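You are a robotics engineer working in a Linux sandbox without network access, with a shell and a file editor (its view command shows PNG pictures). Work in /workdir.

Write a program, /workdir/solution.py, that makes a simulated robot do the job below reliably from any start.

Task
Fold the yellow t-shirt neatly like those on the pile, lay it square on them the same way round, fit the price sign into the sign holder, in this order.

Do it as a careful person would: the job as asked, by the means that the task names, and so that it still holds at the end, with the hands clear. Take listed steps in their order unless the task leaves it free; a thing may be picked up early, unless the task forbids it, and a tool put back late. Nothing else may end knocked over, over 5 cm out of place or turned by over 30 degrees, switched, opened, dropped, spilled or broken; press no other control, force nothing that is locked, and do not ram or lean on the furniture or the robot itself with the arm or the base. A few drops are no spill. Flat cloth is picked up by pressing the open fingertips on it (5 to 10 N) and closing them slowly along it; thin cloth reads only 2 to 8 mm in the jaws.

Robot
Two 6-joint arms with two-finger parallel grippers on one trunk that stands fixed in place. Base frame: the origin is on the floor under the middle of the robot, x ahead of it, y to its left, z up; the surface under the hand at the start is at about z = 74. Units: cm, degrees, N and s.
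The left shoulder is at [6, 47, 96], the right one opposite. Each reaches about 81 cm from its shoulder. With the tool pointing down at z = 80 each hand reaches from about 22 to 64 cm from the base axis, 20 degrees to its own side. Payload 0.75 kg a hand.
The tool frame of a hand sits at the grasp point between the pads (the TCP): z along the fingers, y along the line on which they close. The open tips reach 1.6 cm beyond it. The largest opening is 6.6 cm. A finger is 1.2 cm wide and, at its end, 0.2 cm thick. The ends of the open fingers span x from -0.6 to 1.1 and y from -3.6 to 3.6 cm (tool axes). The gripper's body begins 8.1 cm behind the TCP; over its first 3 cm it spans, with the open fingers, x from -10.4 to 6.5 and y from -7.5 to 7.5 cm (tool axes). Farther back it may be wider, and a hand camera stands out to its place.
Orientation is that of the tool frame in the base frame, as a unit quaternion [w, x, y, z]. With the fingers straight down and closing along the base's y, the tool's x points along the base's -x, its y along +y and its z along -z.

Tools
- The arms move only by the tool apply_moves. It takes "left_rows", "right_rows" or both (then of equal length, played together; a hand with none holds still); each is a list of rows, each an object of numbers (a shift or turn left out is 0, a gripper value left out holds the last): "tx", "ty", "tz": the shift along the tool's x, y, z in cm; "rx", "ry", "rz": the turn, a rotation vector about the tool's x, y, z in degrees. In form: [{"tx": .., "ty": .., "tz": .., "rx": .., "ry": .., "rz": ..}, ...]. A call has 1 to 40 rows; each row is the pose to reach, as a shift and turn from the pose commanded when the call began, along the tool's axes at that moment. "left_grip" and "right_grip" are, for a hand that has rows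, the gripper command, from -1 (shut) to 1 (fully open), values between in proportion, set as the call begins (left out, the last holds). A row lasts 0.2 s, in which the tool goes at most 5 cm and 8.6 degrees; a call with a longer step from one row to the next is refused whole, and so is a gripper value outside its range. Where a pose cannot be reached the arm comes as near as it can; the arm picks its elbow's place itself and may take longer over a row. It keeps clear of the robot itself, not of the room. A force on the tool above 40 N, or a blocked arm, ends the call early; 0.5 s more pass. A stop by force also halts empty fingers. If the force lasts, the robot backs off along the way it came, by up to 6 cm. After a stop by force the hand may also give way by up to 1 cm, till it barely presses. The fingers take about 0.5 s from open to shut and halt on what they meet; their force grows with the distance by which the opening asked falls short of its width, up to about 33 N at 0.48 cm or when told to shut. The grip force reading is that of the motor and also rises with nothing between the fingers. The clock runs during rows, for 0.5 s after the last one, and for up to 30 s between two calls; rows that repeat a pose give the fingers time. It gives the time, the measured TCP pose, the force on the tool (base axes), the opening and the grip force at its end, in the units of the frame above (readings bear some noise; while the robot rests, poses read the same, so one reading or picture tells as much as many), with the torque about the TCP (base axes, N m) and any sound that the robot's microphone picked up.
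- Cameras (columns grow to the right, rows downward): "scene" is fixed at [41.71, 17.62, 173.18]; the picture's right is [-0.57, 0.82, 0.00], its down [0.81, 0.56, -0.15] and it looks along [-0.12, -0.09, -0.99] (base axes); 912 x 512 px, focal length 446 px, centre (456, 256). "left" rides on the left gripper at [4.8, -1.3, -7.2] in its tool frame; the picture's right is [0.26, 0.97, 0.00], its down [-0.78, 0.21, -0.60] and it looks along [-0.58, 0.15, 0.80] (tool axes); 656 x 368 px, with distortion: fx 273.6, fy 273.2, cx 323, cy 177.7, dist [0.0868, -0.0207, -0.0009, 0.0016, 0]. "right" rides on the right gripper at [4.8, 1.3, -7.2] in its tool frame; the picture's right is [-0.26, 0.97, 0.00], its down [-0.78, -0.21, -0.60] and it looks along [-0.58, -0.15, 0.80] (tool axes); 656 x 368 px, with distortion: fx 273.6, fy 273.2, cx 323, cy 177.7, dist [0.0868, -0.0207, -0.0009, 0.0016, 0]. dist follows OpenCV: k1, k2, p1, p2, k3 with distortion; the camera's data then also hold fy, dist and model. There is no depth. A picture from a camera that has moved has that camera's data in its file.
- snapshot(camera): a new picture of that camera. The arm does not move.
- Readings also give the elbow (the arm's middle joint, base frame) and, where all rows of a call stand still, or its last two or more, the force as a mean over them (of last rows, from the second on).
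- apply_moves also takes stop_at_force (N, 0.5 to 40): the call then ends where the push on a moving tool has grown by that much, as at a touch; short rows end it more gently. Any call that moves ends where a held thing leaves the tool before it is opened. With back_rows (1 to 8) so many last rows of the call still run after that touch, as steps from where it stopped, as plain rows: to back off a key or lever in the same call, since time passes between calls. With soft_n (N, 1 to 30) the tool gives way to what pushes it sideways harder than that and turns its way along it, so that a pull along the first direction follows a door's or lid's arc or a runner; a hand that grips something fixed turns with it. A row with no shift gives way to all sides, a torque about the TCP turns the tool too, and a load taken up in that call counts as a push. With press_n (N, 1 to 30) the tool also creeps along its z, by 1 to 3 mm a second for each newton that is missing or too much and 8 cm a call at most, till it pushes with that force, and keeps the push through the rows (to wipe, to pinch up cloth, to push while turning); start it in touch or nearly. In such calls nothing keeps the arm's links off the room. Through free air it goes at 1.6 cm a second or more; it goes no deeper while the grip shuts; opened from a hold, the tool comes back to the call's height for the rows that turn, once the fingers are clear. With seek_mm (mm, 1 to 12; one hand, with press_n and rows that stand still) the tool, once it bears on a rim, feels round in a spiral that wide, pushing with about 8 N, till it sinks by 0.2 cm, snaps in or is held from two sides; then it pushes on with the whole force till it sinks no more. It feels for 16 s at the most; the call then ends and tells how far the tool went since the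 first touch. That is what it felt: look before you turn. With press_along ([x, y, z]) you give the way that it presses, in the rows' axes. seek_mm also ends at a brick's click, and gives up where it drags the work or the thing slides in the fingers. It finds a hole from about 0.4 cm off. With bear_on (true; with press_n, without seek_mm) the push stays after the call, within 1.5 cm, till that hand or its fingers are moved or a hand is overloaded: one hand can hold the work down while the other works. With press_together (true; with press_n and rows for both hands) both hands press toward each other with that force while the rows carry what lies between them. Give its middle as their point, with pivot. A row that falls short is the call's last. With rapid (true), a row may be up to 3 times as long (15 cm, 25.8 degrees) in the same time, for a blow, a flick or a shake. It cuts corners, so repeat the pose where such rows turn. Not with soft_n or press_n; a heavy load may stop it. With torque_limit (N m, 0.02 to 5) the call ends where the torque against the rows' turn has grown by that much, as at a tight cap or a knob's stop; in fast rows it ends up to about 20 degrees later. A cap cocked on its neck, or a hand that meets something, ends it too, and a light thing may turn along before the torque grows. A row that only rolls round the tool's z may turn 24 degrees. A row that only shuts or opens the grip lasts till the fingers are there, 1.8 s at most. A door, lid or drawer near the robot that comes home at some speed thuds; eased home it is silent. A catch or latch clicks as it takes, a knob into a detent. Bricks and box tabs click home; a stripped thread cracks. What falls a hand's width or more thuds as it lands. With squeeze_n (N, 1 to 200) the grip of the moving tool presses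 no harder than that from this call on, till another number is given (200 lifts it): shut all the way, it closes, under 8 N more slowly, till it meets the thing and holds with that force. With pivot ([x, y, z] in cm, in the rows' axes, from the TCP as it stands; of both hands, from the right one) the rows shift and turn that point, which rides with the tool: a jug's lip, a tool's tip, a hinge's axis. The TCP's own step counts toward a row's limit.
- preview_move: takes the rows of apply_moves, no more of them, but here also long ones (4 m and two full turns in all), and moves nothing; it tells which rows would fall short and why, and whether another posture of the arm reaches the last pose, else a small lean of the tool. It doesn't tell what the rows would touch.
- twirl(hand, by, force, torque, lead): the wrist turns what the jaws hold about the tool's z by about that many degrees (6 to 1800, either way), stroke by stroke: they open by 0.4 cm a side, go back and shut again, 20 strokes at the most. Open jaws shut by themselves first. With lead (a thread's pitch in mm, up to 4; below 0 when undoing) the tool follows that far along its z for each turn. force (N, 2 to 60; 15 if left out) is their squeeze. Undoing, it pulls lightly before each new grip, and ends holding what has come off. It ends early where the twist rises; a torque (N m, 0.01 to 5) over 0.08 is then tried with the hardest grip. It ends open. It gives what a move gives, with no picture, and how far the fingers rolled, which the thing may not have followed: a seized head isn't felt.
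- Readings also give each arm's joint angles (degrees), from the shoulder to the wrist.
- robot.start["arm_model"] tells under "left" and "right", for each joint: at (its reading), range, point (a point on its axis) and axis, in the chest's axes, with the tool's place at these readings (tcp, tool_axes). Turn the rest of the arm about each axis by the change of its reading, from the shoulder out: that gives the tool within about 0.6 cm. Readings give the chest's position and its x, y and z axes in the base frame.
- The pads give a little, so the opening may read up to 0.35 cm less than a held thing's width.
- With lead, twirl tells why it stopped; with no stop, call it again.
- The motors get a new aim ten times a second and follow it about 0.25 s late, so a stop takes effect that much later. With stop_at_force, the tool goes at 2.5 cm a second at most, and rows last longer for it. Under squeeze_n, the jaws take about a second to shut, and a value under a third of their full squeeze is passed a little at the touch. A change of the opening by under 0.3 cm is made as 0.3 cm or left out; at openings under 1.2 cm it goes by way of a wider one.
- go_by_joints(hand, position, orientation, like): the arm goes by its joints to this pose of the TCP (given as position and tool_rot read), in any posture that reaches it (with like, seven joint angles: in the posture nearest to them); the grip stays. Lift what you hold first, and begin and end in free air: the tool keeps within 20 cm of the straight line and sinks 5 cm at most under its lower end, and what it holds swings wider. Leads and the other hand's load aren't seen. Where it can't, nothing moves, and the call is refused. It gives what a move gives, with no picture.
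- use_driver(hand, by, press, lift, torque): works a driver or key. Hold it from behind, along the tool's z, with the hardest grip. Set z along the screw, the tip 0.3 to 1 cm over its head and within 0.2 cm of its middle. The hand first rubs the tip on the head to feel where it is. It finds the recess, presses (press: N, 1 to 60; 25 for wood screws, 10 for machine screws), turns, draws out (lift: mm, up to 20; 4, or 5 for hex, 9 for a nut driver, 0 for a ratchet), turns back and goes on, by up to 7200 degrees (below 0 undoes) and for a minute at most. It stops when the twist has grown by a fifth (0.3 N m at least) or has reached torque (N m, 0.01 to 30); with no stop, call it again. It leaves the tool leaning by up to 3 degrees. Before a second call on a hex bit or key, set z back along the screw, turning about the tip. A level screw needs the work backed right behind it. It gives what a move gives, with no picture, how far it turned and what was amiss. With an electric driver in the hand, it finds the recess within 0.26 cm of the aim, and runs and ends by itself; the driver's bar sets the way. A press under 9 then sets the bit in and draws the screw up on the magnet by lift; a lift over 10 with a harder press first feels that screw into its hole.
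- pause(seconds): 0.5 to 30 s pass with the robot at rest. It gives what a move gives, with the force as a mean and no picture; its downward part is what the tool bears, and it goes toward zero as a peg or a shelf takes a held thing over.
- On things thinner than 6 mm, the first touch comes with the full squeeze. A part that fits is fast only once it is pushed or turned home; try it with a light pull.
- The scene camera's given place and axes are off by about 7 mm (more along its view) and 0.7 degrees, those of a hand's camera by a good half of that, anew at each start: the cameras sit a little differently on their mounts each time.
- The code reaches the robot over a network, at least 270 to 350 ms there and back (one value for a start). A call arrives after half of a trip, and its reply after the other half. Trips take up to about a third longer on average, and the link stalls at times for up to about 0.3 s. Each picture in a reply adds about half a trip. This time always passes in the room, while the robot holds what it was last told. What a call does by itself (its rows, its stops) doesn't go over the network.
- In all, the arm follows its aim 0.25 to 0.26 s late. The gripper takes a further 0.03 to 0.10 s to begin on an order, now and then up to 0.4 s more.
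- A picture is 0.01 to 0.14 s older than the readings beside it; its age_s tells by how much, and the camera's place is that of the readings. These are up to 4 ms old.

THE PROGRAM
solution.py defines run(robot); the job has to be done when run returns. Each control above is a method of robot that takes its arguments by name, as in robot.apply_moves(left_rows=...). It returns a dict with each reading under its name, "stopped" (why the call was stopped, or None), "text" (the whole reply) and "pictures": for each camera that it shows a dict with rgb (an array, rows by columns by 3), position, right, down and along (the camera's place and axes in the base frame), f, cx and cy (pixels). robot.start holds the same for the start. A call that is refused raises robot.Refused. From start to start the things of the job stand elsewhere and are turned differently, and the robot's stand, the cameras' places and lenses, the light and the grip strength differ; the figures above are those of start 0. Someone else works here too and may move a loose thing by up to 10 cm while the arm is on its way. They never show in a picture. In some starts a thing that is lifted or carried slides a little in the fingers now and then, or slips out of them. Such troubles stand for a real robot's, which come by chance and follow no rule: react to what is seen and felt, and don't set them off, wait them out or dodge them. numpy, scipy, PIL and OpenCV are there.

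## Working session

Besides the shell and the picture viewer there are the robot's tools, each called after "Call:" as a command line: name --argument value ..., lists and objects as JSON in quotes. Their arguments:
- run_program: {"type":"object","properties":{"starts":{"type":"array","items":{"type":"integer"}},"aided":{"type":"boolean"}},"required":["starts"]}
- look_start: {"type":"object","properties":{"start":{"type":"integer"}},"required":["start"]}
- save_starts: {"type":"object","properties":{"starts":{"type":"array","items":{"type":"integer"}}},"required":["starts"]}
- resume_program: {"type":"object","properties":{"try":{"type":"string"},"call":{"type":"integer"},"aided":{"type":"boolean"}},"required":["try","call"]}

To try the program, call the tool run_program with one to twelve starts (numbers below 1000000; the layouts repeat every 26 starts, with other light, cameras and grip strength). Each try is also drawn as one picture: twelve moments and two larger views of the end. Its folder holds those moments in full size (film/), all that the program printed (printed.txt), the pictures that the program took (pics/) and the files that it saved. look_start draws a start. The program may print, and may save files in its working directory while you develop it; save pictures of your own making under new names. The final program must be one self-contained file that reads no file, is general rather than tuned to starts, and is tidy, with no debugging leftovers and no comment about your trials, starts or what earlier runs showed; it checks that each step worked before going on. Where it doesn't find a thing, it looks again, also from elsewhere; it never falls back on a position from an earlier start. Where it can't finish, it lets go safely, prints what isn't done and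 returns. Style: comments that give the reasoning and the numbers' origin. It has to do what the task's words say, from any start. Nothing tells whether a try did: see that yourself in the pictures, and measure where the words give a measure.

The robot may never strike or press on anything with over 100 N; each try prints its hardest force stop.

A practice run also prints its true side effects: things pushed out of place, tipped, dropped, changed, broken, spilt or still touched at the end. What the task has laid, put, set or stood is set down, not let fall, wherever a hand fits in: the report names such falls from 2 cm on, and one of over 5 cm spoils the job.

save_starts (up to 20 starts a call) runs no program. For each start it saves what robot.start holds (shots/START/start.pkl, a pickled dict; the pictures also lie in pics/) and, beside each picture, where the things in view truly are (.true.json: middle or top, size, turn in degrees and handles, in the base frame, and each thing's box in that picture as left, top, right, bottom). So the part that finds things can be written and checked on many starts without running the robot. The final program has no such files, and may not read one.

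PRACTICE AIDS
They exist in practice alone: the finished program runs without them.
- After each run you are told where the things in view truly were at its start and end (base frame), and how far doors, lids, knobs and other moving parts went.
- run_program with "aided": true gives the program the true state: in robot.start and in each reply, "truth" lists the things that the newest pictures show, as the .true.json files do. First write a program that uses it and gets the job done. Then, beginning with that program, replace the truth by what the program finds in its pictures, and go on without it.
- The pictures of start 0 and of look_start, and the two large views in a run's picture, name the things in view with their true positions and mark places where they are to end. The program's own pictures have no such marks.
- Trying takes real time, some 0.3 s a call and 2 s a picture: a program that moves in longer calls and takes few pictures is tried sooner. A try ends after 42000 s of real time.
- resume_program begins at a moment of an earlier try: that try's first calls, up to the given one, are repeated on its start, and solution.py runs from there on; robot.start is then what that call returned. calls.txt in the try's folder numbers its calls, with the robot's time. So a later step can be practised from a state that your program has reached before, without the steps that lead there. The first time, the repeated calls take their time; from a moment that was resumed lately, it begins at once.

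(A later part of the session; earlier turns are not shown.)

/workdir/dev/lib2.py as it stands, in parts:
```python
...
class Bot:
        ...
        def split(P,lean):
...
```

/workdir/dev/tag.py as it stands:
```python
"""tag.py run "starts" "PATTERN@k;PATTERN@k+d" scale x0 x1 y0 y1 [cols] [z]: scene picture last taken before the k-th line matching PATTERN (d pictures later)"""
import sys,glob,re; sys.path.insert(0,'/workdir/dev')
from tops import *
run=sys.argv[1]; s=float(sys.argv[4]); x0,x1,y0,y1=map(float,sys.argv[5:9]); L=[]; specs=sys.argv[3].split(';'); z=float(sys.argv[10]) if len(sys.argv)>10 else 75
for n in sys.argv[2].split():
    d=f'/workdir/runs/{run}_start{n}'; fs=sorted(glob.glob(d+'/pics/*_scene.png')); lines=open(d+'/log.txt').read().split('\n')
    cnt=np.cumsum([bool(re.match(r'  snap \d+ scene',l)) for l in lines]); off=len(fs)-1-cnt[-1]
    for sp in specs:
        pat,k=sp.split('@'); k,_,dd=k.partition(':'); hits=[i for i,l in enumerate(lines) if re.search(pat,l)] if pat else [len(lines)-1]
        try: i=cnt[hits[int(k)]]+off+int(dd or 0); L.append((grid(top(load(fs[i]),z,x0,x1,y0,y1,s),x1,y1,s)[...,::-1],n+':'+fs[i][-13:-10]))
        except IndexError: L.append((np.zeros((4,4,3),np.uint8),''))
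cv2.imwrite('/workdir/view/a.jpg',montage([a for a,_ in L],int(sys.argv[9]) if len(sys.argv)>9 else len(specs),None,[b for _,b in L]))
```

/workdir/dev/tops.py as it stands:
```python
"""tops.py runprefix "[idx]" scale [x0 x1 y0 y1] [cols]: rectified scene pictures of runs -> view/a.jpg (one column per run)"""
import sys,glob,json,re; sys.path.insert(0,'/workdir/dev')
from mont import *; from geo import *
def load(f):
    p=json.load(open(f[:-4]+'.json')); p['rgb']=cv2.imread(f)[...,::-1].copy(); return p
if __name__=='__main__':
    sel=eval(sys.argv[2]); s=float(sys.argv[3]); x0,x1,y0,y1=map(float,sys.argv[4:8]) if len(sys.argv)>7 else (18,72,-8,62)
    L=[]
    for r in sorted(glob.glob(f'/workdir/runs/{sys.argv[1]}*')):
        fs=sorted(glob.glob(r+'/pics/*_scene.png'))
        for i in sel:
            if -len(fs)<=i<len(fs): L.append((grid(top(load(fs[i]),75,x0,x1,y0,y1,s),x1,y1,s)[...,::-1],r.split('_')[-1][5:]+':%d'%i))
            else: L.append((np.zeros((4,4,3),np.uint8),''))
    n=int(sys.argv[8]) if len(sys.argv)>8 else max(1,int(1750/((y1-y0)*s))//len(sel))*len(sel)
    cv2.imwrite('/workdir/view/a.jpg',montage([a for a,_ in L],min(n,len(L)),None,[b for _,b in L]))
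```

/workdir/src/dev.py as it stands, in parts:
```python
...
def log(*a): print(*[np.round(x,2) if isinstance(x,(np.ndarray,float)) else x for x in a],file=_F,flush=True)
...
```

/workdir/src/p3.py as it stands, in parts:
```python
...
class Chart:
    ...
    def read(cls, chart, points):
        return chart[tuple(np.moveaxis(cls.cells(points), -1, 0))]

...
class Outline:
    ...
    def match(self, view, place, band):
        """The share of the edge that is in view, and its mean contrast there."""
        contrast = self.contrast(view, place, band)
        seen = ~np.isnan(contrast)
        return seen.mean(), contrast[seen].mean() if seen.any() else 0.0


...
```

View /workdir/view/a.jpg

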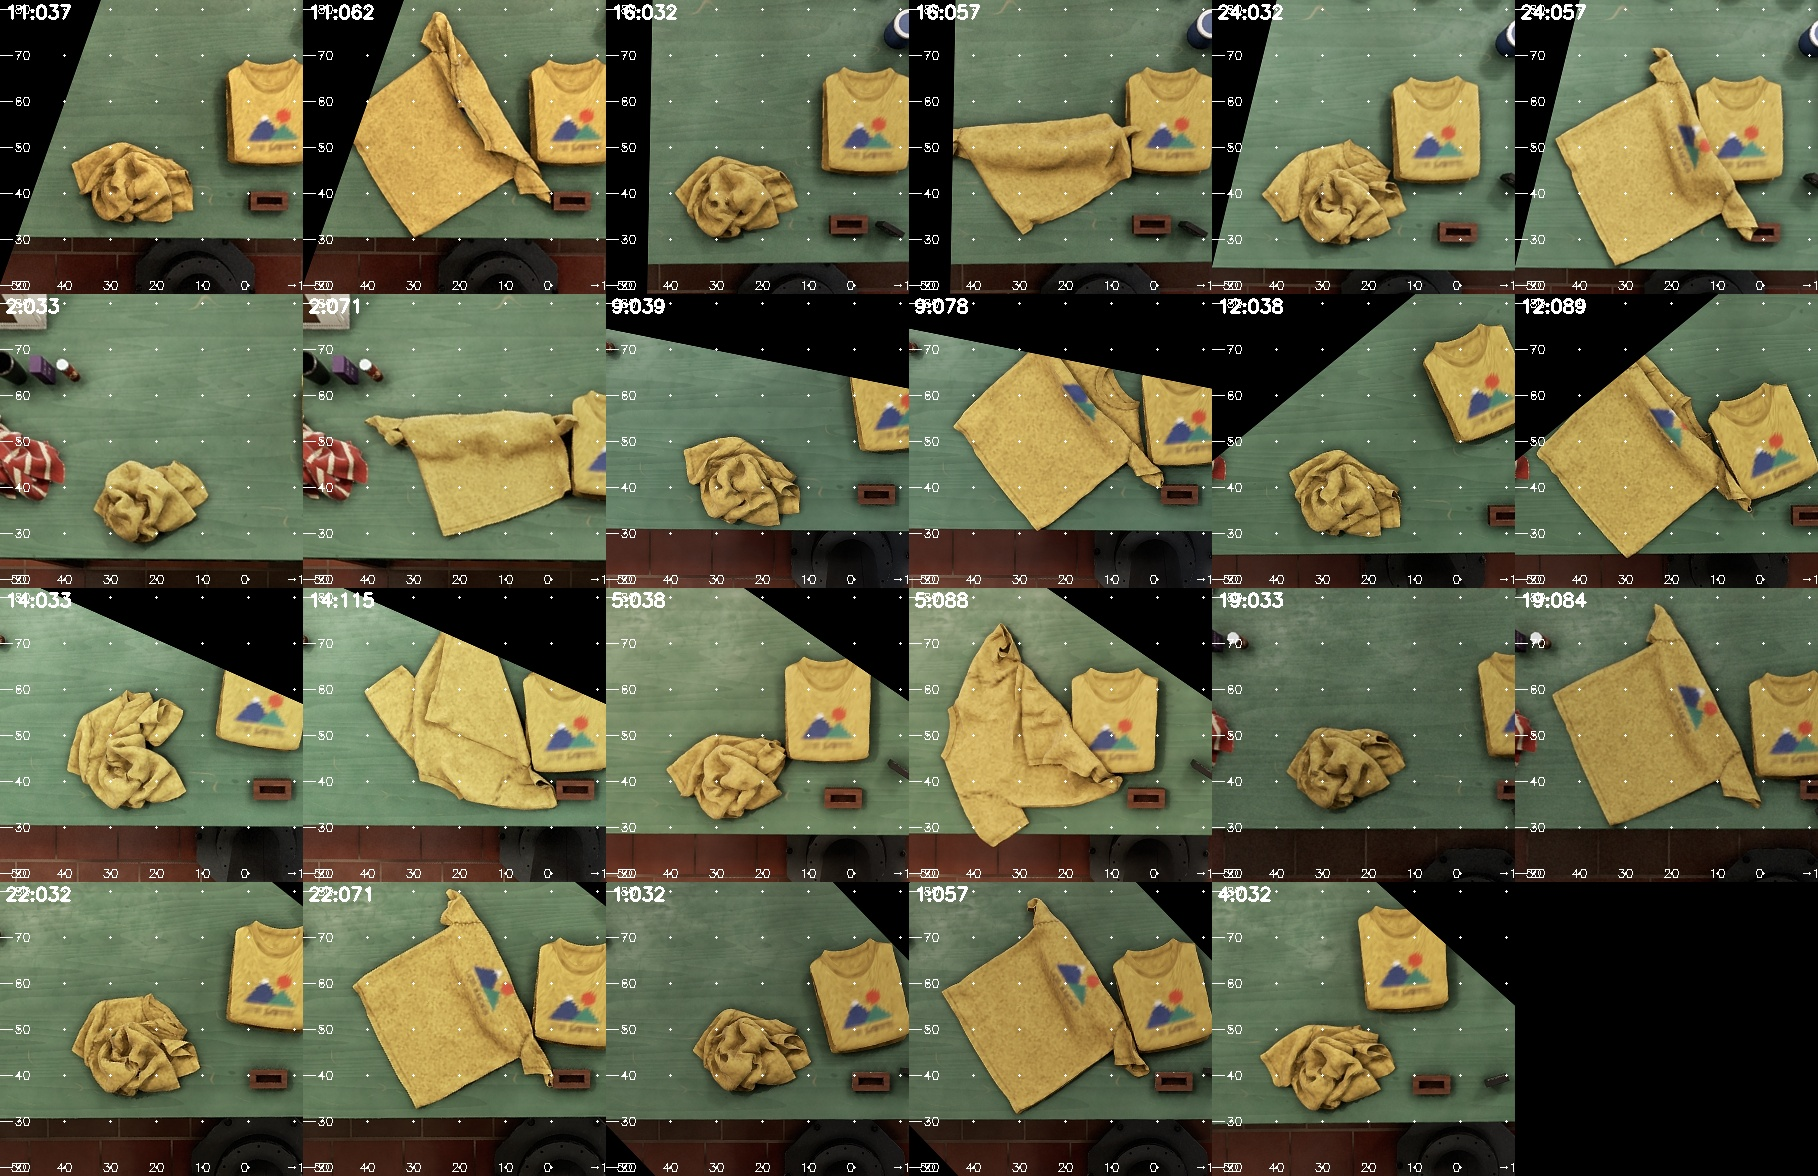

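```bash
cd /workdir; python3 - <<'E'
import re,numpy as np
for n in (11,16,24,2,9,12,14,5,19,22,1,4):
    L=open(f'runs/028_start{n}/log.txt').read().split('\n'); own=None; print('==',n)
    for l in L:
        m=re.match(r"  snap \d+ scene \('own', (\[\[.*?\]\]), (\[.*?\])",l)
        if m: own=np.array(eval(m[1]))
        if l.startswith('HEAP'):
            v=[np.array(list(map(float,x.split()))) for x in re.findall(r'\[(.*?)\]',l)]
            key=tuple(own.ravel().round())
            if key==globals().get('last'): continue
            last=key
            print('  mid',v[0][:2].round(),'R',v[1][:2].round(1),'true2',own[2],'d%.1f'%np.linalg.norm(v[1][:2]-own[2][:2]),'| L',v[2][:2].round(1),'true3',own[3],'d%.1f'%np.linalg.norm(v[2][:2]-own[3][:2]),'| hem',own[0][:2],own[1][:2])
E
sed -n '/^SURVEY/,/^HEAP.*/p' runs/028_start14/log.txt | head -3 >/dev/null; grep "slide_heap" runs/028_start14/log.txt runs/028_start4/log.txt runs/028_start22/log.txt | cut -c10-250 | head -24
```

```text
== 11
  mid [53. 33.] R [63.2 29. ] true2 [59.6 24.1 74.1] d6.1 | L [44.4 39.7] true3 [45.8 39.5 74.1] d1.4 | hem [45.1 30.4] [51.6 33.5]
  mid [43. 25.] R [38.  13.2] true2 [36.8 13.6 74.1] d1.3 | L [45.8 36.2] true3 [45.7 36.3 74.1] d0.2 | hem [36.1 31.3] [41.2 25.4]
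== 16
  mid [57. 34.] R [64.8 25.9] true2 [64.6 25.2 74.1] d0.8 | L [48.2 38.9] true3 [49.5 39.1 74.1] d1.3 | hem [49.6 30. ] [55.8 33.7]
  mid [39. 25.] R [37.7 13.5] true2 [37.6 13.2 74.1] d0.3 | L [40.2 36.3] true3 [41.  35.9 74.1] d0.9 | hem [32.7 30.5] [39.4 25.5]
== 24
  mid [50. 37.] R [53.4 26.4] true2 [53.4 26.1 74.1] d0.3 | L [45.6 45.7] true3 [46.  45.3 74.1] d0.6 | hem [42.1 37. ] [49.2 37.7]
  mid [41. 27.] R [38.4 13.7] true2 [38.1 13.3 74.1] d0.5 | L [41.3 41.1] true3 [42.  41.9 74.1] d1.1 | hem [32.5 30.5] [37.7 25.5]
== 2
  mid [55. 15.] R [60.3  5.2] true2 [60.   5.  74.1] d0.4 | L [47.4 21.5] true3 [47.2 21.2 74.1] d0.4 | hem [45.9 12.1] [52.5 14.8]
  mid [38. 23.] R [39.3 12. ] true2 [38.7 11.2 74.1] d1.0 | L [36.3 33.1] true3 [36.7 32.5 74.1] d0.7 | hem [29.8 27.1] [36.1 22.7]
== 9
  mid [63. 34.] R [72.5 29.1] true2 [66.1 22.6 74.1] d9.1 | L [54.8 41.2] true3 [55.5 40.3 74.1] d1.2 | hem [53.1 31.5] [60.  33.3]
  mid [41. 26.] R [35.7 14.3] true2 [34.6 14.  74.1] d1.1 | L [47.  36.5] true3 [46.7 35.7 74.1] d0.9 | hem [35.4 31.7] [38.4 25.9]
== 12
  mid [58. 28.] R [67.6 22. ] true2 [61.5 17.6 74.1] d7.5 | L [51.  35.6] true3 [51.9 35.9 74.1] d1.0 | hem [49.  27.2] [56.  28.6]
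  mid [38. 26.] R [32.6 15.6] true2 [31.6 15.4 74.1] d1.1 | L [42.3 36.3] true3 [42.5 35.2 74.1] d1.1 | hem [33.1 32.5] [36.4 26.6]
== 14
  mid [52. 31.] R [53.7 19.2] true2 [53.  18.7 74.1] d0.9 | L [49.7 40.1] true3 [50.  39.1 74.1] d1.0 | hem [44.3 31.9] [51.4 30.9]
  mid [47. 27.] R [54.6 16.6] true2 [54.2 15.8 74.1] d0.9 | L [43.5 38.5] true3 [44.  37.8 74.1] d0.9 | hem [36.3 29.5] [41.7 24.6]
  mid [41. 27.] R [46.4 14.2] true2 [45.9 13.4 74.1] d1.0 | L [41.2 38.4] true3 [42.  37.5 74.1] d1.2 | hem [31.9 32.3] [34.4 25.2]
  mid [41. 28.] R [45.9 14.7] true2 [45.4 13.8 74.1] d1.0 | L [31.5 34.7] true3 [41.9 37.6 74.1] d10.8 | hem [31.3 33.7] [32.3 26.3]
  mid [43. 26.] R [53.2 19.6] true2 [44.1 11.3 74.1] d12.3 | L [31.8 33.3] true3 [47.3 36.  74.1] d15.7 | hem [31.4 34.1] [33.5 27.3]
  mid [43. 26.] R [46. 11.] true2 [44.3  9.9 74.1] d2.0 | L [31.9 34.1] true3 [47.3 35.9 74.1] d15.5 | hem [31.3 34.7] [32.8 27.8]
== 5
  mid [54. 40.] R [62.2 32.3] true2 [62.2 31.6 74.1] d0.7 | L [45.1 43.6] true3 [45.6 43.8 74.1] d0.6 | hem [46.8 34.7] [52.4 39.1]
  mid [43. 26.] R [39.6 16.2] true2 [47.1 14.  74.1] d7.9 | L [43.8 37.1] true3 [44.4 36.7 74.1] d0.7 | hem [35.5 28.5] [42.3 24.1]
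  mid [44. 25.] R [38.8 14.5] true2 [47.5 14.1 74.2] d8.7 | L [44.  36.1] true3 [44.6 36.5 74.1] d0.7 | hem [35.5 27.9] [43.2 22.5]
  mid [43. 27.] R [39.3 15.2] true2 [46.  18.1 74.6] d7.3 | L [43.1 37.1] true3 [43.8 37.  74.1] d0.7 | hem [35.  28.5] [42.5 23.7]
== 19
  mid [61. 18.] R [64.8  7.3] true2 [64.7  6.5 74.1] d0.8 | L [55.  25.8] true3 [55.3 24.9 74.1] d0.9 | hem [52.3 16.2] [59.3 17.6]
  mid [44. 23.] R [44.1 12. ] true2 [43.6 11.1 74.1] d1.0 | L [42.2 33.6] true3 [43.3 32.6 74.1] d1.5 | hem [35.7 27.1] [42.6 23.8]
  mid [44. 24.] R [43.8 12.5] true2 [43.6 11.4 74.1] d1.1 | L [44.4 35. ] true3 [45.1 33.9 74.1] d1.3 | hem [35.4 28.5] [41.6 24.6]
== 22
  mid [63. 35.] R [64.4 23.5] true2 [63.1 22.8 74.1] d1.5 | L [60.  43.8] true3 [59.7 43.2 74.1] d0.7 | hem [54.2 35.8] [61.3 35. ]
  mid [46. 25.] R [42.  12.5] true2 [40.7 12.  74.1] d1.4 | L [46.1 36.3] true3 [46.1 36.  74.1] d0.3 | hem [37.3 30.2] [41.5 24.8]
== 1
  mid [56. 23.] R [56.  11.2] true2 [54.7 11.1 74.1] d1.3 | L [53.1 32.1] true3 [52.5 31.6 74.1] d0.7 | hem [46.5 24.6] [53.6 23.4]
  mid [46. 22.] R [44.2 10.7] true2 [42.6 10.2 74.1] d1.7 | L [47.  32.6] true3 [46.1 32.1 74.1] d1.0 | hem [38. 27.] [43. 23.]
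== 4
  mid [59. 43.] R [64.6 33.2] true2 [64.9 32.3 74.1] d1.0 | L [52.5 50. ] true3 [52.8 49.1 74.1] d0.9 | hem [51.1 40.1] [57.9 42.5]
  mid [43. 29.] R [41.9 16.2] true2 [41.8 15.1 74.1] d1.1 | L [44.8 41.6] true3 [45.2 41.5 74.1] d0.5 | hem [35.2 31.8] [40. 27.]
  mid [42. 29.] R [42.8 16.8] true2 [42.5 15.3 74.1] d1.5 | L [44.6 42.1] true3 [44.9 41.7 74.1] d0.5 | hem [33.8 33.1] [37.9 27.2]
  mid [41. 30.] R [42.6 16.8] true2 [42.  15.1 74.1] d1.7 | L [43.4 42.8] true3 [44.1 42.3 74.1] d0.8 | hem [32.1 34.2] [35.  27.5]
  mid [41. 30.] R [42.6 17. ] true2 [41.8 15.4 74.3] d1.8 | L [43.9 42.8] true3 [43.9 42.5 74.1] d0.3 | hem [31.5 35.2] [33.5 28.2]
start14/log.txt:[22 slide_heap t=41.3 w=75] l [51.8 30.6 77.3] e[-0.   0.1  0.3] F[0 0 6] o6.6 g0.0 q[84 -1 54  0] 
start14/log.txt:[23 slide_heap t=43.5 w=165] l [51.6 30.5 76.8] e[-0.2  0.  -0.2] F[0 1 4] o1.52 g2.5 q[84 -1 54  0] 
start14/log.txt:[24 slide_heap t=45.1 w=235] l [42.2 24.4 76.5] e[-0.1  0.4 -1. ] F[ 5 -2  4] o1.33 g4.2 q[101  -1  47  -8] 
start14/log.txt:[25 slide_heap t=46.3 w=270] l [42.  24.3 76.6] e[-0.3  0.3 -1. ] F[3 0 0] o4.32 g0.1 q[101  -1  46  -8] 
start14/log.txt:[26 slide_heap t=48.0 w=307] l [41.8 24.4 89.4] e[-0.5  0.3 -2.1] F[ 0  0 -2] o4.33 g0.1 q[94 -1 68 -8] 
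start14/log.txt:[32 slide_heap t=57.7 w=331] l [46.2 27.4 77. ] e[0.  0.1 0. ] F[ 1 -1  2] o6.6 g0.0 q[96 -1 49  0] 
start14/log.txt:[33 slide_heap t=60.2 w=400] l [46.1 27.3 76.7] e[ 0.   0.1 -0.3] F[ 2 -2  4] o1.4 g7.8 q[96 -1 48  0] ['stopped in row 1 (left hand): the held thing left the tool; the commanded pose is now the measured one']
start14/log.txt:[34 slide_heap t=62.1 w=457] l [39.8 26.6 76.9] e[ 0.2  0.3 -0.6] F[ 5 -2 -1] o1.32 g5.6 q[109  -1  43 -30] 
start14/log.txt:[35 slide_heap t=67.9 w=559] l [39.6 26.6 76.9] e[-0.   0.2 -0.6] F[ 2 -2  1] o4.32 g0.1 q[109  -1  43 -31] 
start14/log.txt:[36 slide_heap t=69.6 w=586] l [39.4 26.6 90.1] e[-0.3  0.2 -1.4] F[ 1  0 -3] o4.32 g0.1 q[103  -1  65 -31] 
start14/log.txt:[53 slide_heap t=101.4 w=638] l [40.7 27.  77.2] e[-0.   0.   0.2] F[ 1 -2  2] o6.6 g0.0 q[108  -1  43   0] 
start14/log.txt:[54 slide_heap t=103.0 w=685] l [40.6 27.  77. ] e[-0.1 -0.  -0.1] F[-2  2  2] o1.28 g6.6 q[108  -1  42   1] 
start14/log.txt:[55 slide_heap t=104.6 w=734] l [39.5 27.  76.6] e[-0.1  0.2 -0.9] F[ 4 -1  3] o1.26 g5.9 q[110  -1  42 -21] 
start14/log.txt:[56 slide_heap t=105.8 w=767] l [39.3 27.  76.6] e[-0.2  0.2 -0.9] F[ 3 -2 -1] o4.25 g0.1 q[110  -1  42 -20] 
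start14/log.txt:[57 slide_heap t=107.4 w=799] l [39.1 27.2 89.7] e[-0.5  0.3 -1.8] F[-1  1 -2] o4.26 g0.0 q[104  -1  65 -21] 
start14/log.txt:[63 slide_heap t=117.3 w=823] l [40.6 27.4 76.9] e[-0.  -0.1 -0.1] F[ 1 -1  2] o6.56 g0.1 q[109  -1  42   1] 
start14/log.txt:[64 slide_heap t=119.3 w=865] l [40.6 27.5 76.7] e[-0.1 -0.1 -0.3] F[2 0 3] o1.28 g8.5 q[109  -1  42   1] 
start14/log.txt:[65 slide_heap t=121.5 w=930] l [44.9 25.6 77.1] e[-0.5  0.2 -0.4] F[-5  2  2] o1.24 g6.9 q[ 96  -1  49 -45] 
start14/log.txt:[66 slide_heap t=127.3 w=1013] l [45.1 25.5 77.1] e[-0.4  0.2 -0.4] F[-3  2  2] o4.33 g0.1 q[ 96  -1  49 -46] 
start14/log.txt:[67 slide_heap t=129.0 w=1030] l [45.1 25.7 89. ] e[-0.4  0.2 -2.5] F[ 0  0 -2] o4.33 g0.0 q[ 88  -1  70 -46] 
start14/log.txt:[73 slide_heap t=138.6 w=1042] l [42.7 26.2 77.1] e[ 0.1 -0.1  0.1] F[ 0 -1  3] o6.6 g0.0 q[103  -1  45   1] 
start14/log.txt:[74 slide_heap t=140.4 w=1065] l [42.6 26.2 76.8] e[ 0.  -0.1 -0.3] F[0 0 2] o1.3 g2.9 q[103  -1  45   0] 
start14/log.txt:[75 slide_heap t=143.0 w=1102] l [41.7 25.2 76.7] e[-0.3  0.3 -0.8] F[ 2 -2  0] o1.24 g1.2 q[103  -1  45 -64] 
start14/log.txt:[76 slide_heap t=148.8 w=1162] l [41.5 25.2 76.6] e[-0.4  0.3 -0.9] F[2 0 0] o4.33 g0.0 q[103  -1  45 -65] 
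```

```bash
cd /workdir; python3 dev/tag.py 028 "24 9 12 19 22 1" "^DOUBLED \(@0;^DOUBLED \(@-1;^STATE laid@0:-1;^STATE laid@0;@0" 4.4 20 82 -26 52 5
```

```text
(no output)
```

View /workdir/view/a.jpg

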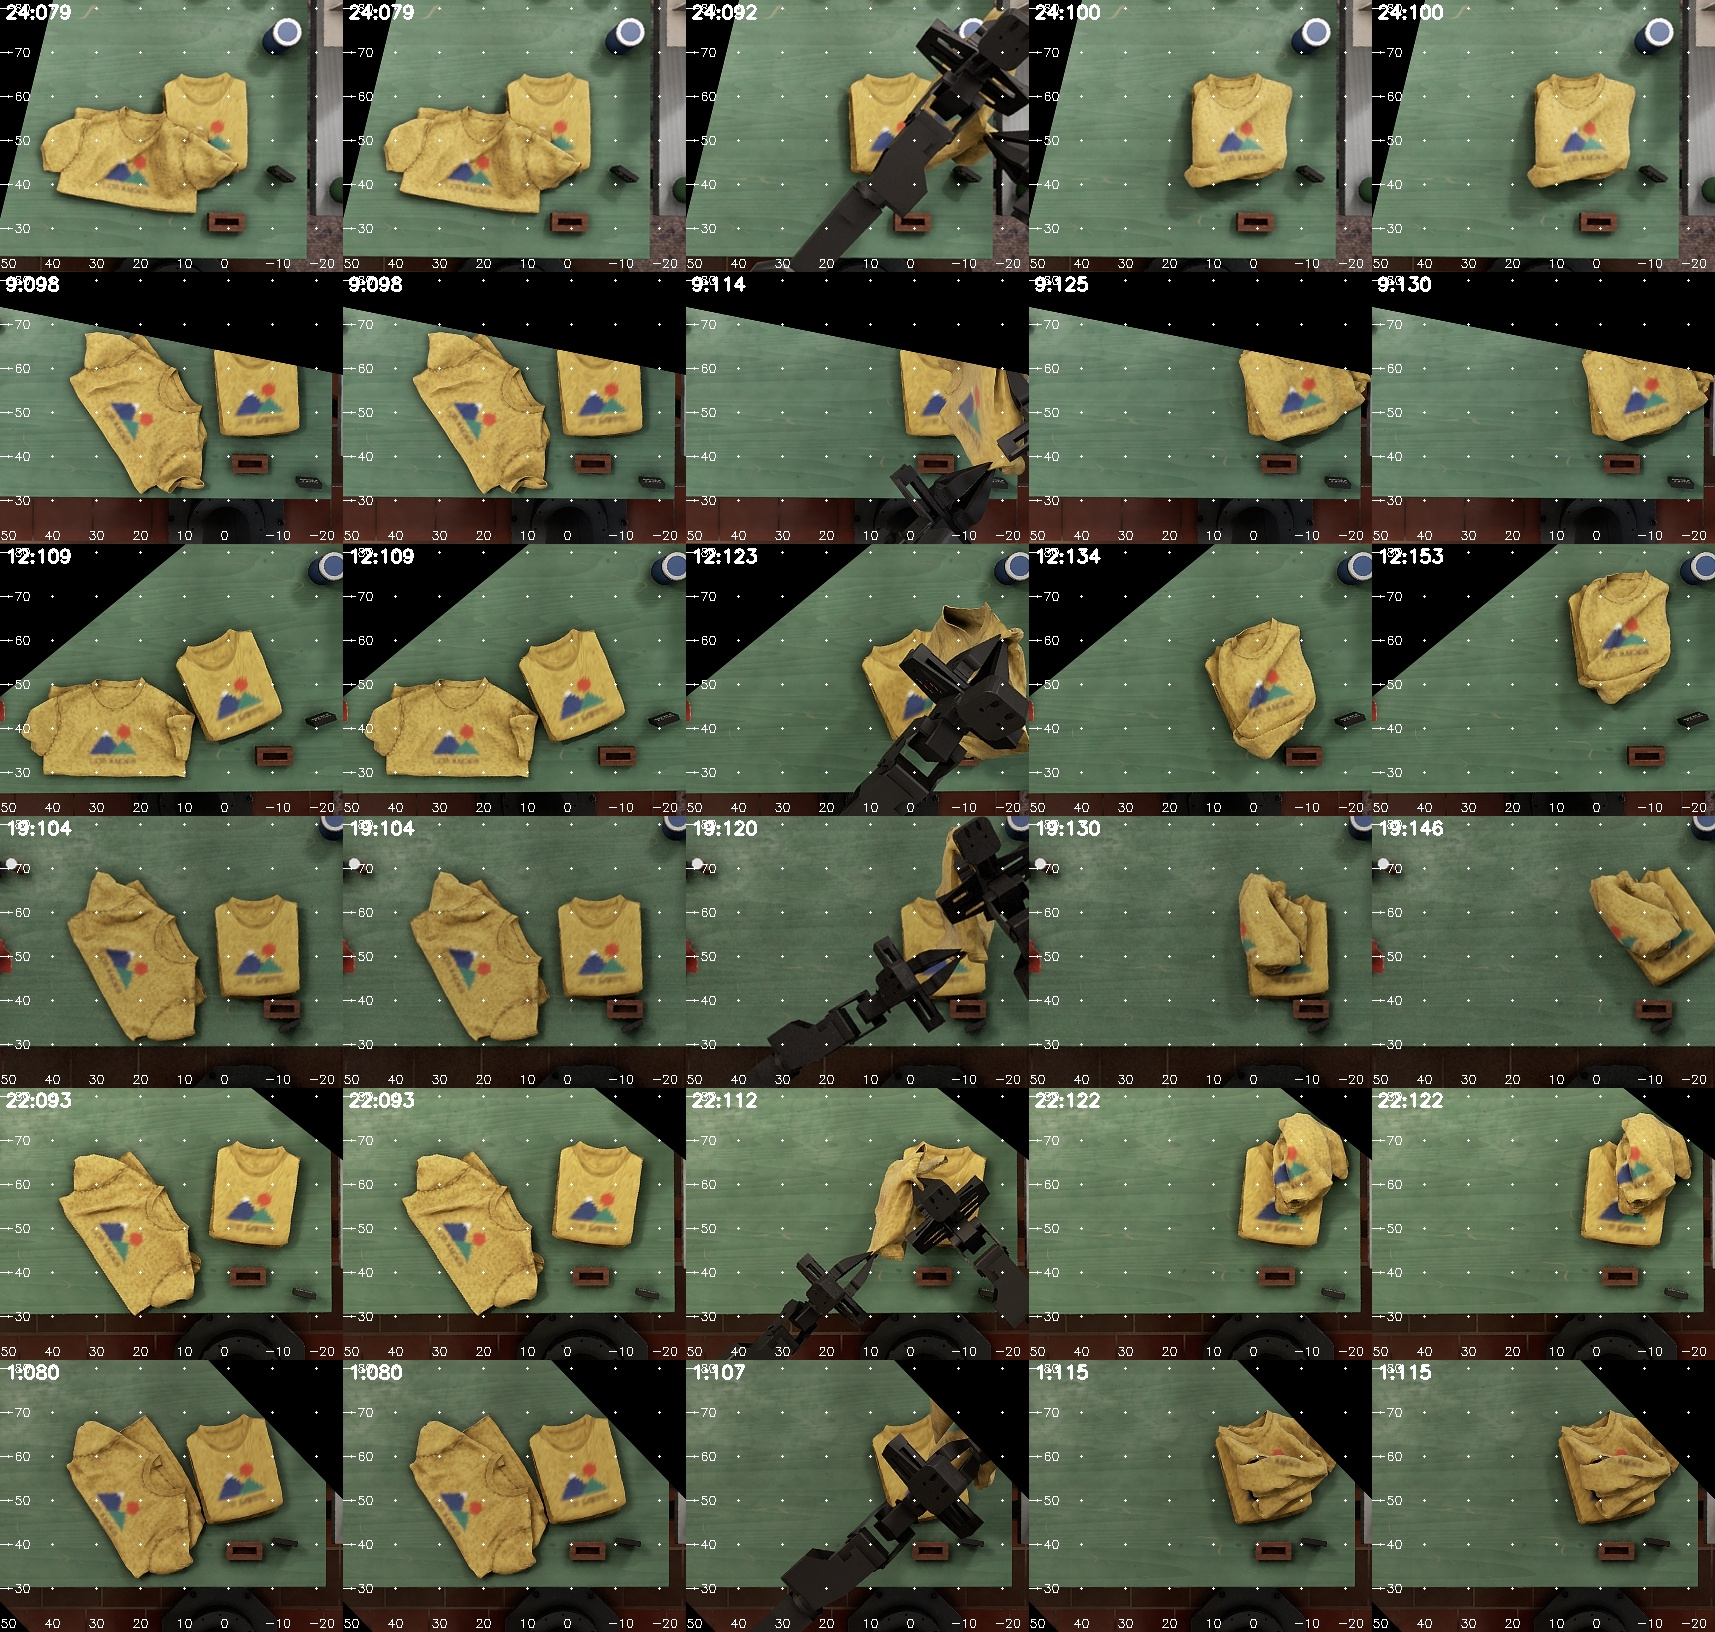

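```bash
cd /workdir; for n in 24 12 22 19 9 1; do echo == $n; awk '/^DOUBLED \(/{f=1} /^STATE/{f=0} f' runs/028_start$n/log.txt | grep -v "park\|^DIST" | sed 's/ t=[0-9.]* w=[0-9]*//; s/F\[[^]]*\]//g' | cut -c1-250 | awk '!/pinch/ || ++k%6==2 || k%6==0 ' | tail -13; done
```

```text
== 24
DOUBLED (36.2 22.6 h-10.0) (36.9 23.7 h-9.4) 22.45 0.44 -2.88 [1.   0.82 1.   0.41]
[64 hover] r [37.7 14.  91.8] e[-0.1 -0.5 -1.2]  o3.52 g0.0 q[36 -2 57  0] | l [52.9 12.4 92.1] e[-0.2  0.3 -0.9]  o3.54 g0.1 q[35  0 90  0] 
  snap 65 scene ('own', [[59.3, 35.1, 74.8], [53.5, 5.9, 78.6], [46.5, 0.5, 78.4], [52.2, 39.9, 74.1]], [58.0, 19.6, 74.4], 80.4) ([55.8, 6.0], 2.0) ([55.7, 6.4], 0.0)
[67 pinch] r [37. 14. 76.] e[ 0.1 -0.5 -0.4]  o4.03 g0.0 q[ 44 -32  41  50] | l [53.  12.2 80.2] e[-0.3  0.4 -0.2]  o4.05 g0.0 q[ 38   0  82 -15] 
[71 pinch] l [53.3 12.2 80.3] e[0.2 0.  0. ]  o0.41 g3.6 q[ 37   0  81 -15] 
[72 carry] r [ 38.4  17.3 112.8] e[ 0.5  0.8 -4.7]  o0.41 g10.5 q[37 -2 35  0] | l [ 53.8  13.7 113.5] e[ 0.4 -0.3 -3.1]  o0.2 g33.0 q[38  1 81  0] 
[73 carry] r [ 46.8   2.3 113.7] e[ 0.3  0.7 -3.3]  o0.39 g10.2 q[60 -2 39  0] | l [ 62.    1.7 116. ] e[ 0.  -0.  -1.6]  o0.2 g32.8 q[36  0 32  0] 
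  snap 74 scene ('own', [[55.1, 2.0, 83.4], [48.2, -0.7, 93.7], [60.5, -2.5, 105.9], [56.2, 2.9, 80.5]], [65.5, 0.2, 105.1], 117.0) ([55.8, 5.9], 2.0) ([55.7, 6.4], 0.0)
[75 carry] r [45.6 -2.7 80.4] e[-0.7 -0.3 -2.5]  o0.41 g11.0 q[101  -1 -20  -1] | l [61.9 -2.9 83.3] e[-0.3 -0.1 -0.7]  o0.2 g33.1 q[41  1 19  0] 
[76 release] l [61.9 -2.9 83.3] e[-0.2 -0.1 -0.7]  o2.52 g0.0 q[41  1 19  0] | r [45.5 -2.7 80.4] e[-0.7 -0.3 -2.5]  o2.5 g0.1 q[101  -1 -20  -1] 
[77 release] l [61.6 -2.6 88. ] e[-0.6  0.2 -5. ]  o2.52 g0.0 q[38  0 29  0] | r [45.6 -2.9 88.5] e[-0.8 -0.3 -3.4]  o2.5 g0.1 q[102   2  -8  -4] 
  snap 81 scene ('own', [[52.3, 4.4, 78.3], [47.8, 10.4, 79.5], [61.3, 2.8, 78.9], [54.4, 5.5, 79.1]], [64.6, 6.7, 78.3], 83.1)
== 12
[92 pinch] r [30.9 16.7 76.2] e[ 0.1 -0.3 -0. ]  o3.95 g0.0 q[ 48 -48  40  71] | l [46.7 17.5 76.3] e[-0.3  0.2  0.1]  o3.95 g1.3 q[ 79   3  57 -32] 
[96 pinch] l [46.8 17.4 76.1] e[-0.1 -0.  -0.2]  o0.38 g7.4 q[ 78   3  57 -32] 
[97 carry] r [31.1 17.6 82.9] e[ -0.4  -1.6 -34.6]  o0.23 g6.9 q[ 70 -30   3  30] | l [46.4 18.7 83.9] e[ -0.5  -0.8 -32.1]  o0.34 g7.0 q[94  3 45  0] ["right hand out of reach, approached as far as the arm can: row 5 (row 5: the arm can't take that 
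[98 carry] r [ 31.7  19.2 117.1] e[-0.   0.  -0.4]  o0.23 g7.1 q[34  0 37 -1] | l [ 46.2  20.  117.3] e[-0.6  0.7  1.3]  o0.34 g7.2 q[ 40   3 102   0] 
[99 carry] r [ 44.5  -5.8 117. ] e[0.3 0.1 0.6]  o0.23 g7.0 q[81  2 33 -2] | l [ 58.2   1.  119. ] e[-0.4  0.8  1.6]  o0.34 g6.7 q[39  2 36  0] 
  snap 100 scene ('own', [[49.2, -5.7, 81.2], [39.9, -2.2, 93.8], [58.2, -5.5, 106.3], [59.2, -0.2, 84.6]], [62.8, 0.7, 110.6], 120.7) ([50.1, 1.4], 22.0) ([49.8, 1.6], 19.0)
[101 carry] r [39.5  5.8 97.2] e[-6.2 15.8 14.7]  o0.23 g7.0 q[ 92  16   2 -16] | l [54.4 10.7 95.6] e[-5.6 14.9 11.7]  o0.34 g6.8 q[60  3 60  0] ["right hand out of reach, approached as far as the arm can: row 15 (row 15: the arm can't take that pos
[102 carry] r [39.6  5.6 96.9] e[-6.2 15.6 14.4]  o0.23 g7.3 q[ 92  18   1 -19] | l [54.5  9.8 94.8] e[-5.5 14.  10.8]  o0.34 g6.7 q[59  3 58  0] ["right hand out of reach, approached as far as the arm can: row 1 (row 1: the arm can't take that pose 
[103 carry] r [39.8  5.4 96.6] e[-6.  15.3 14.1]  o0.23 g7.3 q[ 93  18   1 -19] | l [54.9  8.6 93.6] e[-5.1 12.8  9.7]  o0.34 g6.7 q[58  3 56  0] ["right hand out of reach, approached as far as the arm can: row 1 (row 1: the arm can't take that pose 
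[104 carry] r [45.8 -9.5 83.3] e[0.1 0.3 0.8]  o0.23 g6.9 q[115  -2 -29   1] | l [60.9 -4.1 84.1] e[ 0.4 -0.3  0.1]  o0.34 g6.6 q[37  2 24  0] 
[105 release] l [60.9 -4.1 84.1] e[ 0.4 -0.3  0.1]  o2.43 g0.0 q[37  2 24  0] | r [45.9 -9.7 83.2] e[0.2 0.1 0.7]  o2.51 g0.0 q[115  -1 -29   1] 
[106 release] l [60.6 -4.1 89.5] e[ 0.3 -0.2 -3.5]  o2.43 g0.0 q[31  2 35  0] | r [ 45.4 -10.1  89.9] e[-0.4 -0.3 -1.6]  o2.51 g0.0 q[116  -2 -16   2] 
  snap 110 scene ('own', [[49.6, -6.4, 78.8], [36.7, 3.9, 75.4], [53.8, 0.9, 79.7], [52.8, 0.3, 78.2]], [62.4, 2.6, 79.0], 83.6)
== 22
[86 carry] l [38.3 24.1 89.5] e[  0.2   0.2 -26.5]  o0.39 g10.5 q[ 146  171   27 -176] | r [46.7 13.1 93.1] e[  0.4   0.4 -24.4]  o0.7 g19.7 q[37 -1 41  0] ['left hand out of reach, approached as far as the arm can: row 2 (row 2: joint 6 at its end (
[87 carry] l [ 43.5   7.4 104.4] e[ -5.3  17.5 -13.2]  o0.39 g9.9 q[ 109  153    1 -155] | r [ 55.7  -0.  106.7] e[ -7.8  10.9 -10.6]  o0.7 g20.1 q[53  0 38 -1] ["left hand out of reach, approached as far as the arm can: row 9 (row 9: the arm can't t
[88 carry] l [ 43.7   7.1 104.6] e[ -5.1  17.3 -13. ]  o0.39 g10.1 q[ 108  151    1 -153] | r [ 56.1  -0.7 107. ] e[ -7.4  10.2 -10.2]  o0.7 g19.6 q[52  0 39 -1] ["left hand out of reach, approached as far as the arm can: row 1 (row 1: the arm can't 
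[89 carry] l [ 43.9   6.8 105. ] e[ -4.9  17.  -12.5]  o0.39 g10.4 q[ 107  149    1 -152] | r [ 56.4  -1.3 108. ] e[-7.1  9.6 -9.2]  o0.73 g20.6 q[52  0 39 -1] ["left hand out of reach, approached as far as the arm can: row 1 (row 1: the arm can't ta
[90 carry] l [ 44.1   6.5 105.4] e[ -4.8  16.7 -12.2]  o0.39 g9.9 q[ 106  149    1 -151] | r [ 56.8  -1.8 108.7] e[-6.7  9.1 -8.6]  o0.73 g20.1 q[51  0 40  0] ["left hand out of reach, approached as far as the arm can: row 1 (row 1: the arm can't tak
  snap 91 scene ('own', [[64.2, -6.7, 87.6], [57.4, -4.5, 106.7], [51.7, -6.9, 98.0], [62.2, 4.1, 78.4]], [62.5, -2.5, 102.9], 110.3) ([57.1, -5.6], -7.0) ([56.9, -6.0], -10.0)
[92 carry] l [ 44.2   6.4 105.5] e[-4.1 21.  21.6]  o0.39 g10.3 q[ 106  149    1 -151] | r [ 57.1  -2.5 109.2] e[-5.9 12.9 25.9]  o0.76 g20.8 q[51  0 41  0] ["left hand out of reach, approached as far as the arm can: row 1 (row 1: the arm can't take 
[93 carry] l [ 47.6  -3.6 110.5] e[-0.7 11.  26.6]  o0.42 g11.3 q[  72  175  -18 -175] | r [ 61.7  -9.8 114.1] e[-1.3  5.6 30.9]  o0.73 g20.3 q[41  0 50  0] ['left hand out of reach, approached as far as the arm can: row 6 (row 6: joint 4, 6 at its e
[94 carry] l [ 48.2  -6.7 111.6] e[-0.2  7.9 27.7]  o0.42 g11.0 q[  59  174  -25 -174] | r [ 62.6 -11.1 114.8] e[-0.5  4.3 31.6]  o0.73 g19.7 q[39 -1 51  0] ['left hand out of reach, approached as far as the arm can: row 3 (row 3: joint 4, 6 at its e
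[95 carry] l [ 48.8  -7.7 111.5] e[ 0.4  6.9 27.6]  o0.31 g31.8 q[  52  175  -30 -176] | r [ 63.8 -10.6 112.5] e[ 0.8  4.9 29.2]  o0.73 g20.1 q[36 -2 51  0] ['left hand out of reach, approached as far as the arm can: row 2 (row 2: joint 4, 6 at its e
[96 release] l [ 46.4  -9.4 111.4] e[-2.4 -1.7 -0.2]  o2.52 g0.0 q[  52  175  -31 -176] | r [ 65.4 -12.4 112.8] e[ 1.5 -1.9  0.3]  o2.52 g0.0 q[35 -2 51  0] 
[97 release] l [ 46.6  -9.3 120.5] e[-2.2 -1.6 -0. ]  o2.52 g0.1 q[  33  175  -41 -175] | r [ 66.1 -11.8 118.4] e[ 2.3 -1.4 -3. ]  o2.52 g0.0 q[34 -3 41  0] 
  snap 100 scene ('own', [[68.3, -12.5, 76.3], [71.1, -12.3, 74.2], [64.3, -20.2, 74.2], [62.0, -5.3, 79.1]], [72.3, -7.9, 76.6], 85.2)
== 19
[93 carry] l [38.  22.2 82.7] e[ -1.1  -0.1 -33.3]  o0.38 g22.0 q[ 141  159   24 -175] | r [45.3  7.7 82. ] e[ -1.4  -1.2 -35.3]  o0.46 g21.7 q[36 -1 57  7] ['left hand out of reach, approached as far as the arm can: row 19 (row 19: joint 6 at its en
[94 carry] l [38.1 22.2 83.5] e[ -1.   -0.2 -32.5]  o0.38 g22.3 q[ 141  160   25 -176] | r [45.7  8.2 84.9] e[ -1.1  -0.6 -32.4]  o0.46 g22.1 q[37 -2 56  9] ['left hand out of reach, approached as far as the arm can: row 1 (row 1: joint 6 at its end 
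[95 carry] l [38.3 22.2 84.1] e[ -0.8  -0.1 -31.9]  o0.38 g21.8 q[ 142  162   26 -175] | r [45.5  8.2 85.1] e[ -1.2  -0.7 -32.3]  o0.46 g22.3 q[37  0 56  6] ['left hand out of reach, approached as far as the arm can: row 1 (row 1: joint 6 at its end 
[96 carry] l [39.5 22.7 91. ] e[  0.4   0.4 -25. ]  o0.38 g22.0 q[ 143  175   24 -175] | r [47.2  8.9 93.1] e[  0.4   0.1 -24.2]  o0.46 g22.6 q[38  3 52  0] ['left hand out of reach, approached as far as the arm can: row 3 (row 3: joint 4, 6 at its e
[97 carry] l [ 43.7 -11.9 117.2] e[ 0.   2.3 -0.3]  o0.35 g21.8 q[  48  176  -27 -174] | r [ 58.9 -13.7 119.4] e[-0.6 -0.8  2.5]  o0.46 g22.8 q[34  5 66 -1] ['left hand out of reach, approached as far as the arm can: row 16 (row 16: joint 4, 6 at its
  snap 98 scene ('own', [[65.7, -14.8, 94.5], [60.3, -16.5, 115.6], [53.3, -17.9, 107.1], [61.0, -9.1, 87.9]], [65.4, -12.1, 112.8], 119.4) ([52.6, -8.8], 3.0) ([52.6, -8.4], 1.0)
[99 carry] l [ 43.9 -13.3 115.4] e[-0.   5.4 31.4]  o0.38 g21.9 q[  41  175  -31 -174] | r [ 59.2 -13.6 116.2] e[-0.5  3.8 33.2]  o0.46 g21.6 q[34  4 68 -1] ['left hand out of reach, approached as far as the arm can: row 2 (row 2: joint 4, 6 at its e
[100 carry] l [ 44.1 -13.1 114. ] e[ 0.2  5.6 29.9]  o0.38 g21.5 q[  42  175  -33 -174] | r [ 59.4 -11.9 112.2] e[-0.3  5.5 29.2]  o0.46 g21.8 q[34  3 68  0] ['left hand out of reach, approached as far as the arm can: row 2 (row 2: joint 4, 6 at its 
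[101 carry] l [ 43.8 -11.7 108.2] e[-0.1  7.  24.1]  o0.38 g21.8 q[  52  175  -32 -174] | r [ 59.3  -9.  109.1] e[-0.5  8.4 26.1]  o0.46 g21.6 q[37  2 64  0] ['left hand out of reach, approached as far as the arm can: row 3 (row 3: joint 4, 6 at its 
[102 carry] l [ 43.3  -7.5 106.4] e[-0.6 11.2 22.4]  o0.38 g22.0 q[  70  175  -23 -174] | r [ 59.1  -5.4 106.5] e[-0.7 12.1 23.5]  o0.46 g22.0 q[38  3 57  0] ['left hand out of reach, approached as far as the arm can: row 3 (row 3: joint 4, 6 at its 
[103 release] l [ 43.9  -7.  106.3] e[ 0.6  0.5 -0.1]  o2.46 g0.0 q[  70  176  -23 -174] | r [ 59.4  -5.5 106. ] e[ 0.3 -0.1 -0.5]  o2.44 g0.1 q[38  2 56  0] ['left hand out of reach, approached as far as the arm can: row 1 (row 1: joint 4, 6 at its 
[104 release] l [ 41.7  -7.8 118.2] e[-2.2 -0.7  2.9]  o2.46 g0.1 q[  47  174  -45 -173] | r [ 60.   -5.3 111.3] e[ 0.6  0.3 -3.7]  o2.44 g0.1 q[38  2 51  0] 
  snap 107 scene ('own', [[63.1, -8.1, 78.3], [65.2, -8.5, 79.7], [57.8, -10.8, 79.0], [57.6, -8.1, 79.0]], [66.0, -0.9, 77.3], 85.8)
== 9
[88 carry] l [38.6 22.9 83.1] e[ -1.2  -0.2 -32.9]  o0.4 g33.3 q[ 141  160   25 -174] | r [46.5  9.1 81.8] e[ -2.   -1.  -35.6]  o0.42 g32.8 q[40 -1 46  5] ['left hand out of reach, approached as far as the arm can: row 10 (row 10: joint 6 at its end
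[89 carry] l [39.  22.8 84.4] e[ -0.7  -0.4 -31.6]  o0.4 g33.4 q[ 141  158   25 -174] | r [47.6  9.4 86.3] e[ -0.9  -0.7 -31.2]  o0.42 g33.2 q[38 -1 47  4] ['left hand out of reach, approached as far as the arm can: row 3 (row 3: joint 6 at its end (
[90 carry] l [39.4 23.  86.8] e[ -0.3  -0.1 -29.2]  o0.4 g33.1 q[ 143  166   28 -175] | r [48.2  9.8 89.4] e[ -0.3  -0.2 -28.1]  o0.42 g32.9 q[39  1 45  1] ['left hand out of reach, approached as far as the arm can: row 2 (row 2: joint 6 at its end (
[91 carry] l [ 39.5  23.2 113.3] e[-0.4 -0.1 -2.7]  o0.4 g33.5 q[ 118  175  -25 -175] | r [ 48.8   9.8 116.6] e[ 0.1 -0.2 -0.9]  o0.42 g33.0 q[40  3 32 -1] ['left hand out of reach, approached as far as the arm can: row 10 (row 10: joint 4, 6 at its 
[92 carry] l [ 47.6  -7.5 118.4] e[-0.5  3.5  0.8]  o0.42 g32.8 q[  51  175  -27 -175] | r [ 62.5 -10.4 120.5] e[-1.3  0.   3.2]  o0.42 g33.4 q[32  4 49 -1] ['left hand out of reach, approached as far as the arm can: row 12 (row 12: joint 4, 6 at its
  snap 93 scene ('own', [[68.4, -11.3, 95.7], [62.3, -12.9, 118.2], [56.7, -14.0, 108.5], [63.4, -4.1, 88.2]], [67.3, -9.5, 113.4], 121.6) ([56.5, -5.5], 5.0) ([56.6, -5.0], 2.0)
[94 carry] l [ 48.5  -9.9 114.8] e[ 0.1  5.6 30.8]  o0.42 g32.8 q[  44  174  -30 -174] | r [ 63.7 -11.  114. ] e[-0.4  3.9 30.7]  o0.42 g33.0 q[36  2 52 -1] ['left hand out of reach, approached as far as the arm can: row 3 (row 3: joint 4, 6 at its e
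[95 carry] l [ 48.8  -9.2 112. ] e[ 0.4  6.2 28. ]  o0.45 g33.0 q[  47  175  -31 -175] | r [ 64.   -8.5 110.8] e[-0.1  6.4 27.4]  o0.42 g33.0 q[33  2 50 -1] ['left hand out of reach, approached as far as the arm can: row 2 (row 2: joint 4, 6 at its e
[96 carry] l [ 48.2  -6.7 107.9] e[-0.2  8.8 23.8]  o0.45 g32.8 q[  60  175  -28 -175] | r [ 63.5  -4.6 108.4] e[-0.7 10.4 25.1]  o0.42 g32.9 q[37  2 42  0] ['left hand out of reach, approached as far as the arm can: row 3 (row 3: joint 4, 6 at its e
[97 carry] l [ 49.  -15.5  86.3] e[0.7 0.  2.3]  o0.45 g33.5 q[  44  174  -10 -174] | r [ 64.4 -14.4  83.1] e[ 0.3  0.5 -0.2]  o0.42 g32.4 q[33  2 62  0] 
[98 release] l [ 45.6 -17.7  86.4] e[-2.7 -2.2  2.3]  o2.55 g0.1 q[  44  173  -10 -173] | r [ 64.8 -15.1  82.8] e[ 0.7 -0.3 -0.6]  o2.52 g0.2 q[33  2 62  0] 
[99 release] l [ 45.4 -17.4  92.5] e[-3.  -1.9 -0.5]  o2.55 g0.0 q[  43  176  -19 -175] | r [ 64.4 -15.3  88.8] e[ 0.4 -0.5 -3.5]  o2.52 g0.0 q[30  2 68  0] 
  snap 103 scene ('own', [[64.3, 0.3, 78.3], [67.9, -14.8, 74.3], [58.2, -24.8, 74.5], [59.6, -4.6, 78.3]], [66.7, -6.5, 78.7], 82.2)
== 1
[74 pinch] r [39.7 14.5 76.1] e[-0.3  0.3 -0.1]  o0.36 g7.6 q[ 45 -23  32  33] 
[76 pinch] l [37.  22.8 76.2] e[-0.2  0.2  0.1]  o3.96 g0.0 q[ 113   44   45 -125] 
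[79 carry] l [36.8 23.4 83.7] e[ -0.7  -0.6 -32.3]  o0.34 g32.8 q[ 145  158   27 -174] | r [40.2 14.6 81.8] e[ -2.   -1.  -35.8]  o0.36 g7.6 q[41 -3 40  4] ['left hand out of reach, approached as far as the arm can: row 19 (row 19: joint 6 at its end
[80 carry] l [36.8 23.2 84. ] e[ -0.7  -0.7 -31.9]  o0.34 g33.0 q[ 144  152   25 -173] | r [40.9 14.8 84.8] e[ -1.3  -0.8 -32.9]  o0.36 g7.6 q[42 -4 39  6] ['left hand out of reach, approached as far as the arm can: row 4 (row 4: joint 6 at its end (
[81 carry] l [36.8 23.3 84.5] e[ -0.7  -0.7 -31.4]  o0.34 g32.9 q[ 145  154   26 -174] | r [41.1 14.9 85.6] e[ -1.1  -0.7 -32. ]  o0.36 g7.8 q[41 -3 40  3] ['left hand out of reach, approached as far as the arm can: row 1 (row 1: joint 6 at its end (
[82 carry] l [38.  24.2 90.8] e[  0.5   0.3 -25.1]  o0.34 g32.8 q[ 147  168   25 -174] | r [42.7 15.9 93. ] e[  0.5   0.3 -24.6]  o0.36 g7.2 q[41  0 36  0] ['left hand out of reach, approached as far as the arm can: row 3 (row 3: joint 6 at its end (
[83 carry] l [ 47.3   4.2 107.6] e[ -6.3  12.5 -10.1]  o0.34 g32.6 q[  97  161    0 -165] | r [ 56.1   1.5 109.8] e[-6.9  6.7 -7.7]  o0.36 g7.8 q[54  2 28 -1] ["left hand out of reach, approached as far as the arm can: row 11 (row 11: the arm can't t
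[84 carry] l [ 55.1  -7.2 118.4] e[1.4 1.  0.7]  o0.36 g33.1 q[  31  175  -27 -176] | r [ 62.7  -6.7 120.9] e[-0.4 -1.5  3.4]  o0.38 g8.0 q[36 -1 36  0] 
  snap 85 scene ('own', [[59.4, -9.7, 83.6], [50.1, -11.4, 97.5], [60.4, -11.4, 113.3], [59.1, -6.1, 84.3]], [68.6, -0.5, 106.0], 121.2) ([57.2, -1.8], 14.0) ([57.1, -0.9], 12.0)
[86 carry] l [ 56.5 -11.7  83.9] e[ 1.8  1.1 -0.2]  o0.38 g32.8 q[  38  175   -1 -176] | r [ 65.2 -10.2  85.4] e[ 0.9 -0.6  1.9]  o0.36 g7.3 q[39  0 47  0] 
[87 release] l [ 54.1 -13.5  83.2] e[-0.6 -0.8 -1. ]  o2.47 g0.0 q[  38  175   -1 -176] | r [ 65.6 -10.3  85.9] e[ 1.3 -0.7  2.3]  o2.47 g0.1 q[39  0 47  0] 
[88 release] l [ 54.5 -13.4  90.5] e[-0.2 -0.7 -2.6]  o2.47 g0.0 q[  38  174   -9 -176] | r [ 65.4 -10.5  92.9] e[ 1.1 -0.9  0.3]  o2.47 g0.1 q[35  0 54  0] 
  snap 92 scene ('own', [[59.2, -9.2, 78.3], [48.5, 0.3, 78.5], [64.3, -17.2, 74.1], [59.6, -6.1, 78.3]], [65.6, 2.7, 78.3], 85.7)
```

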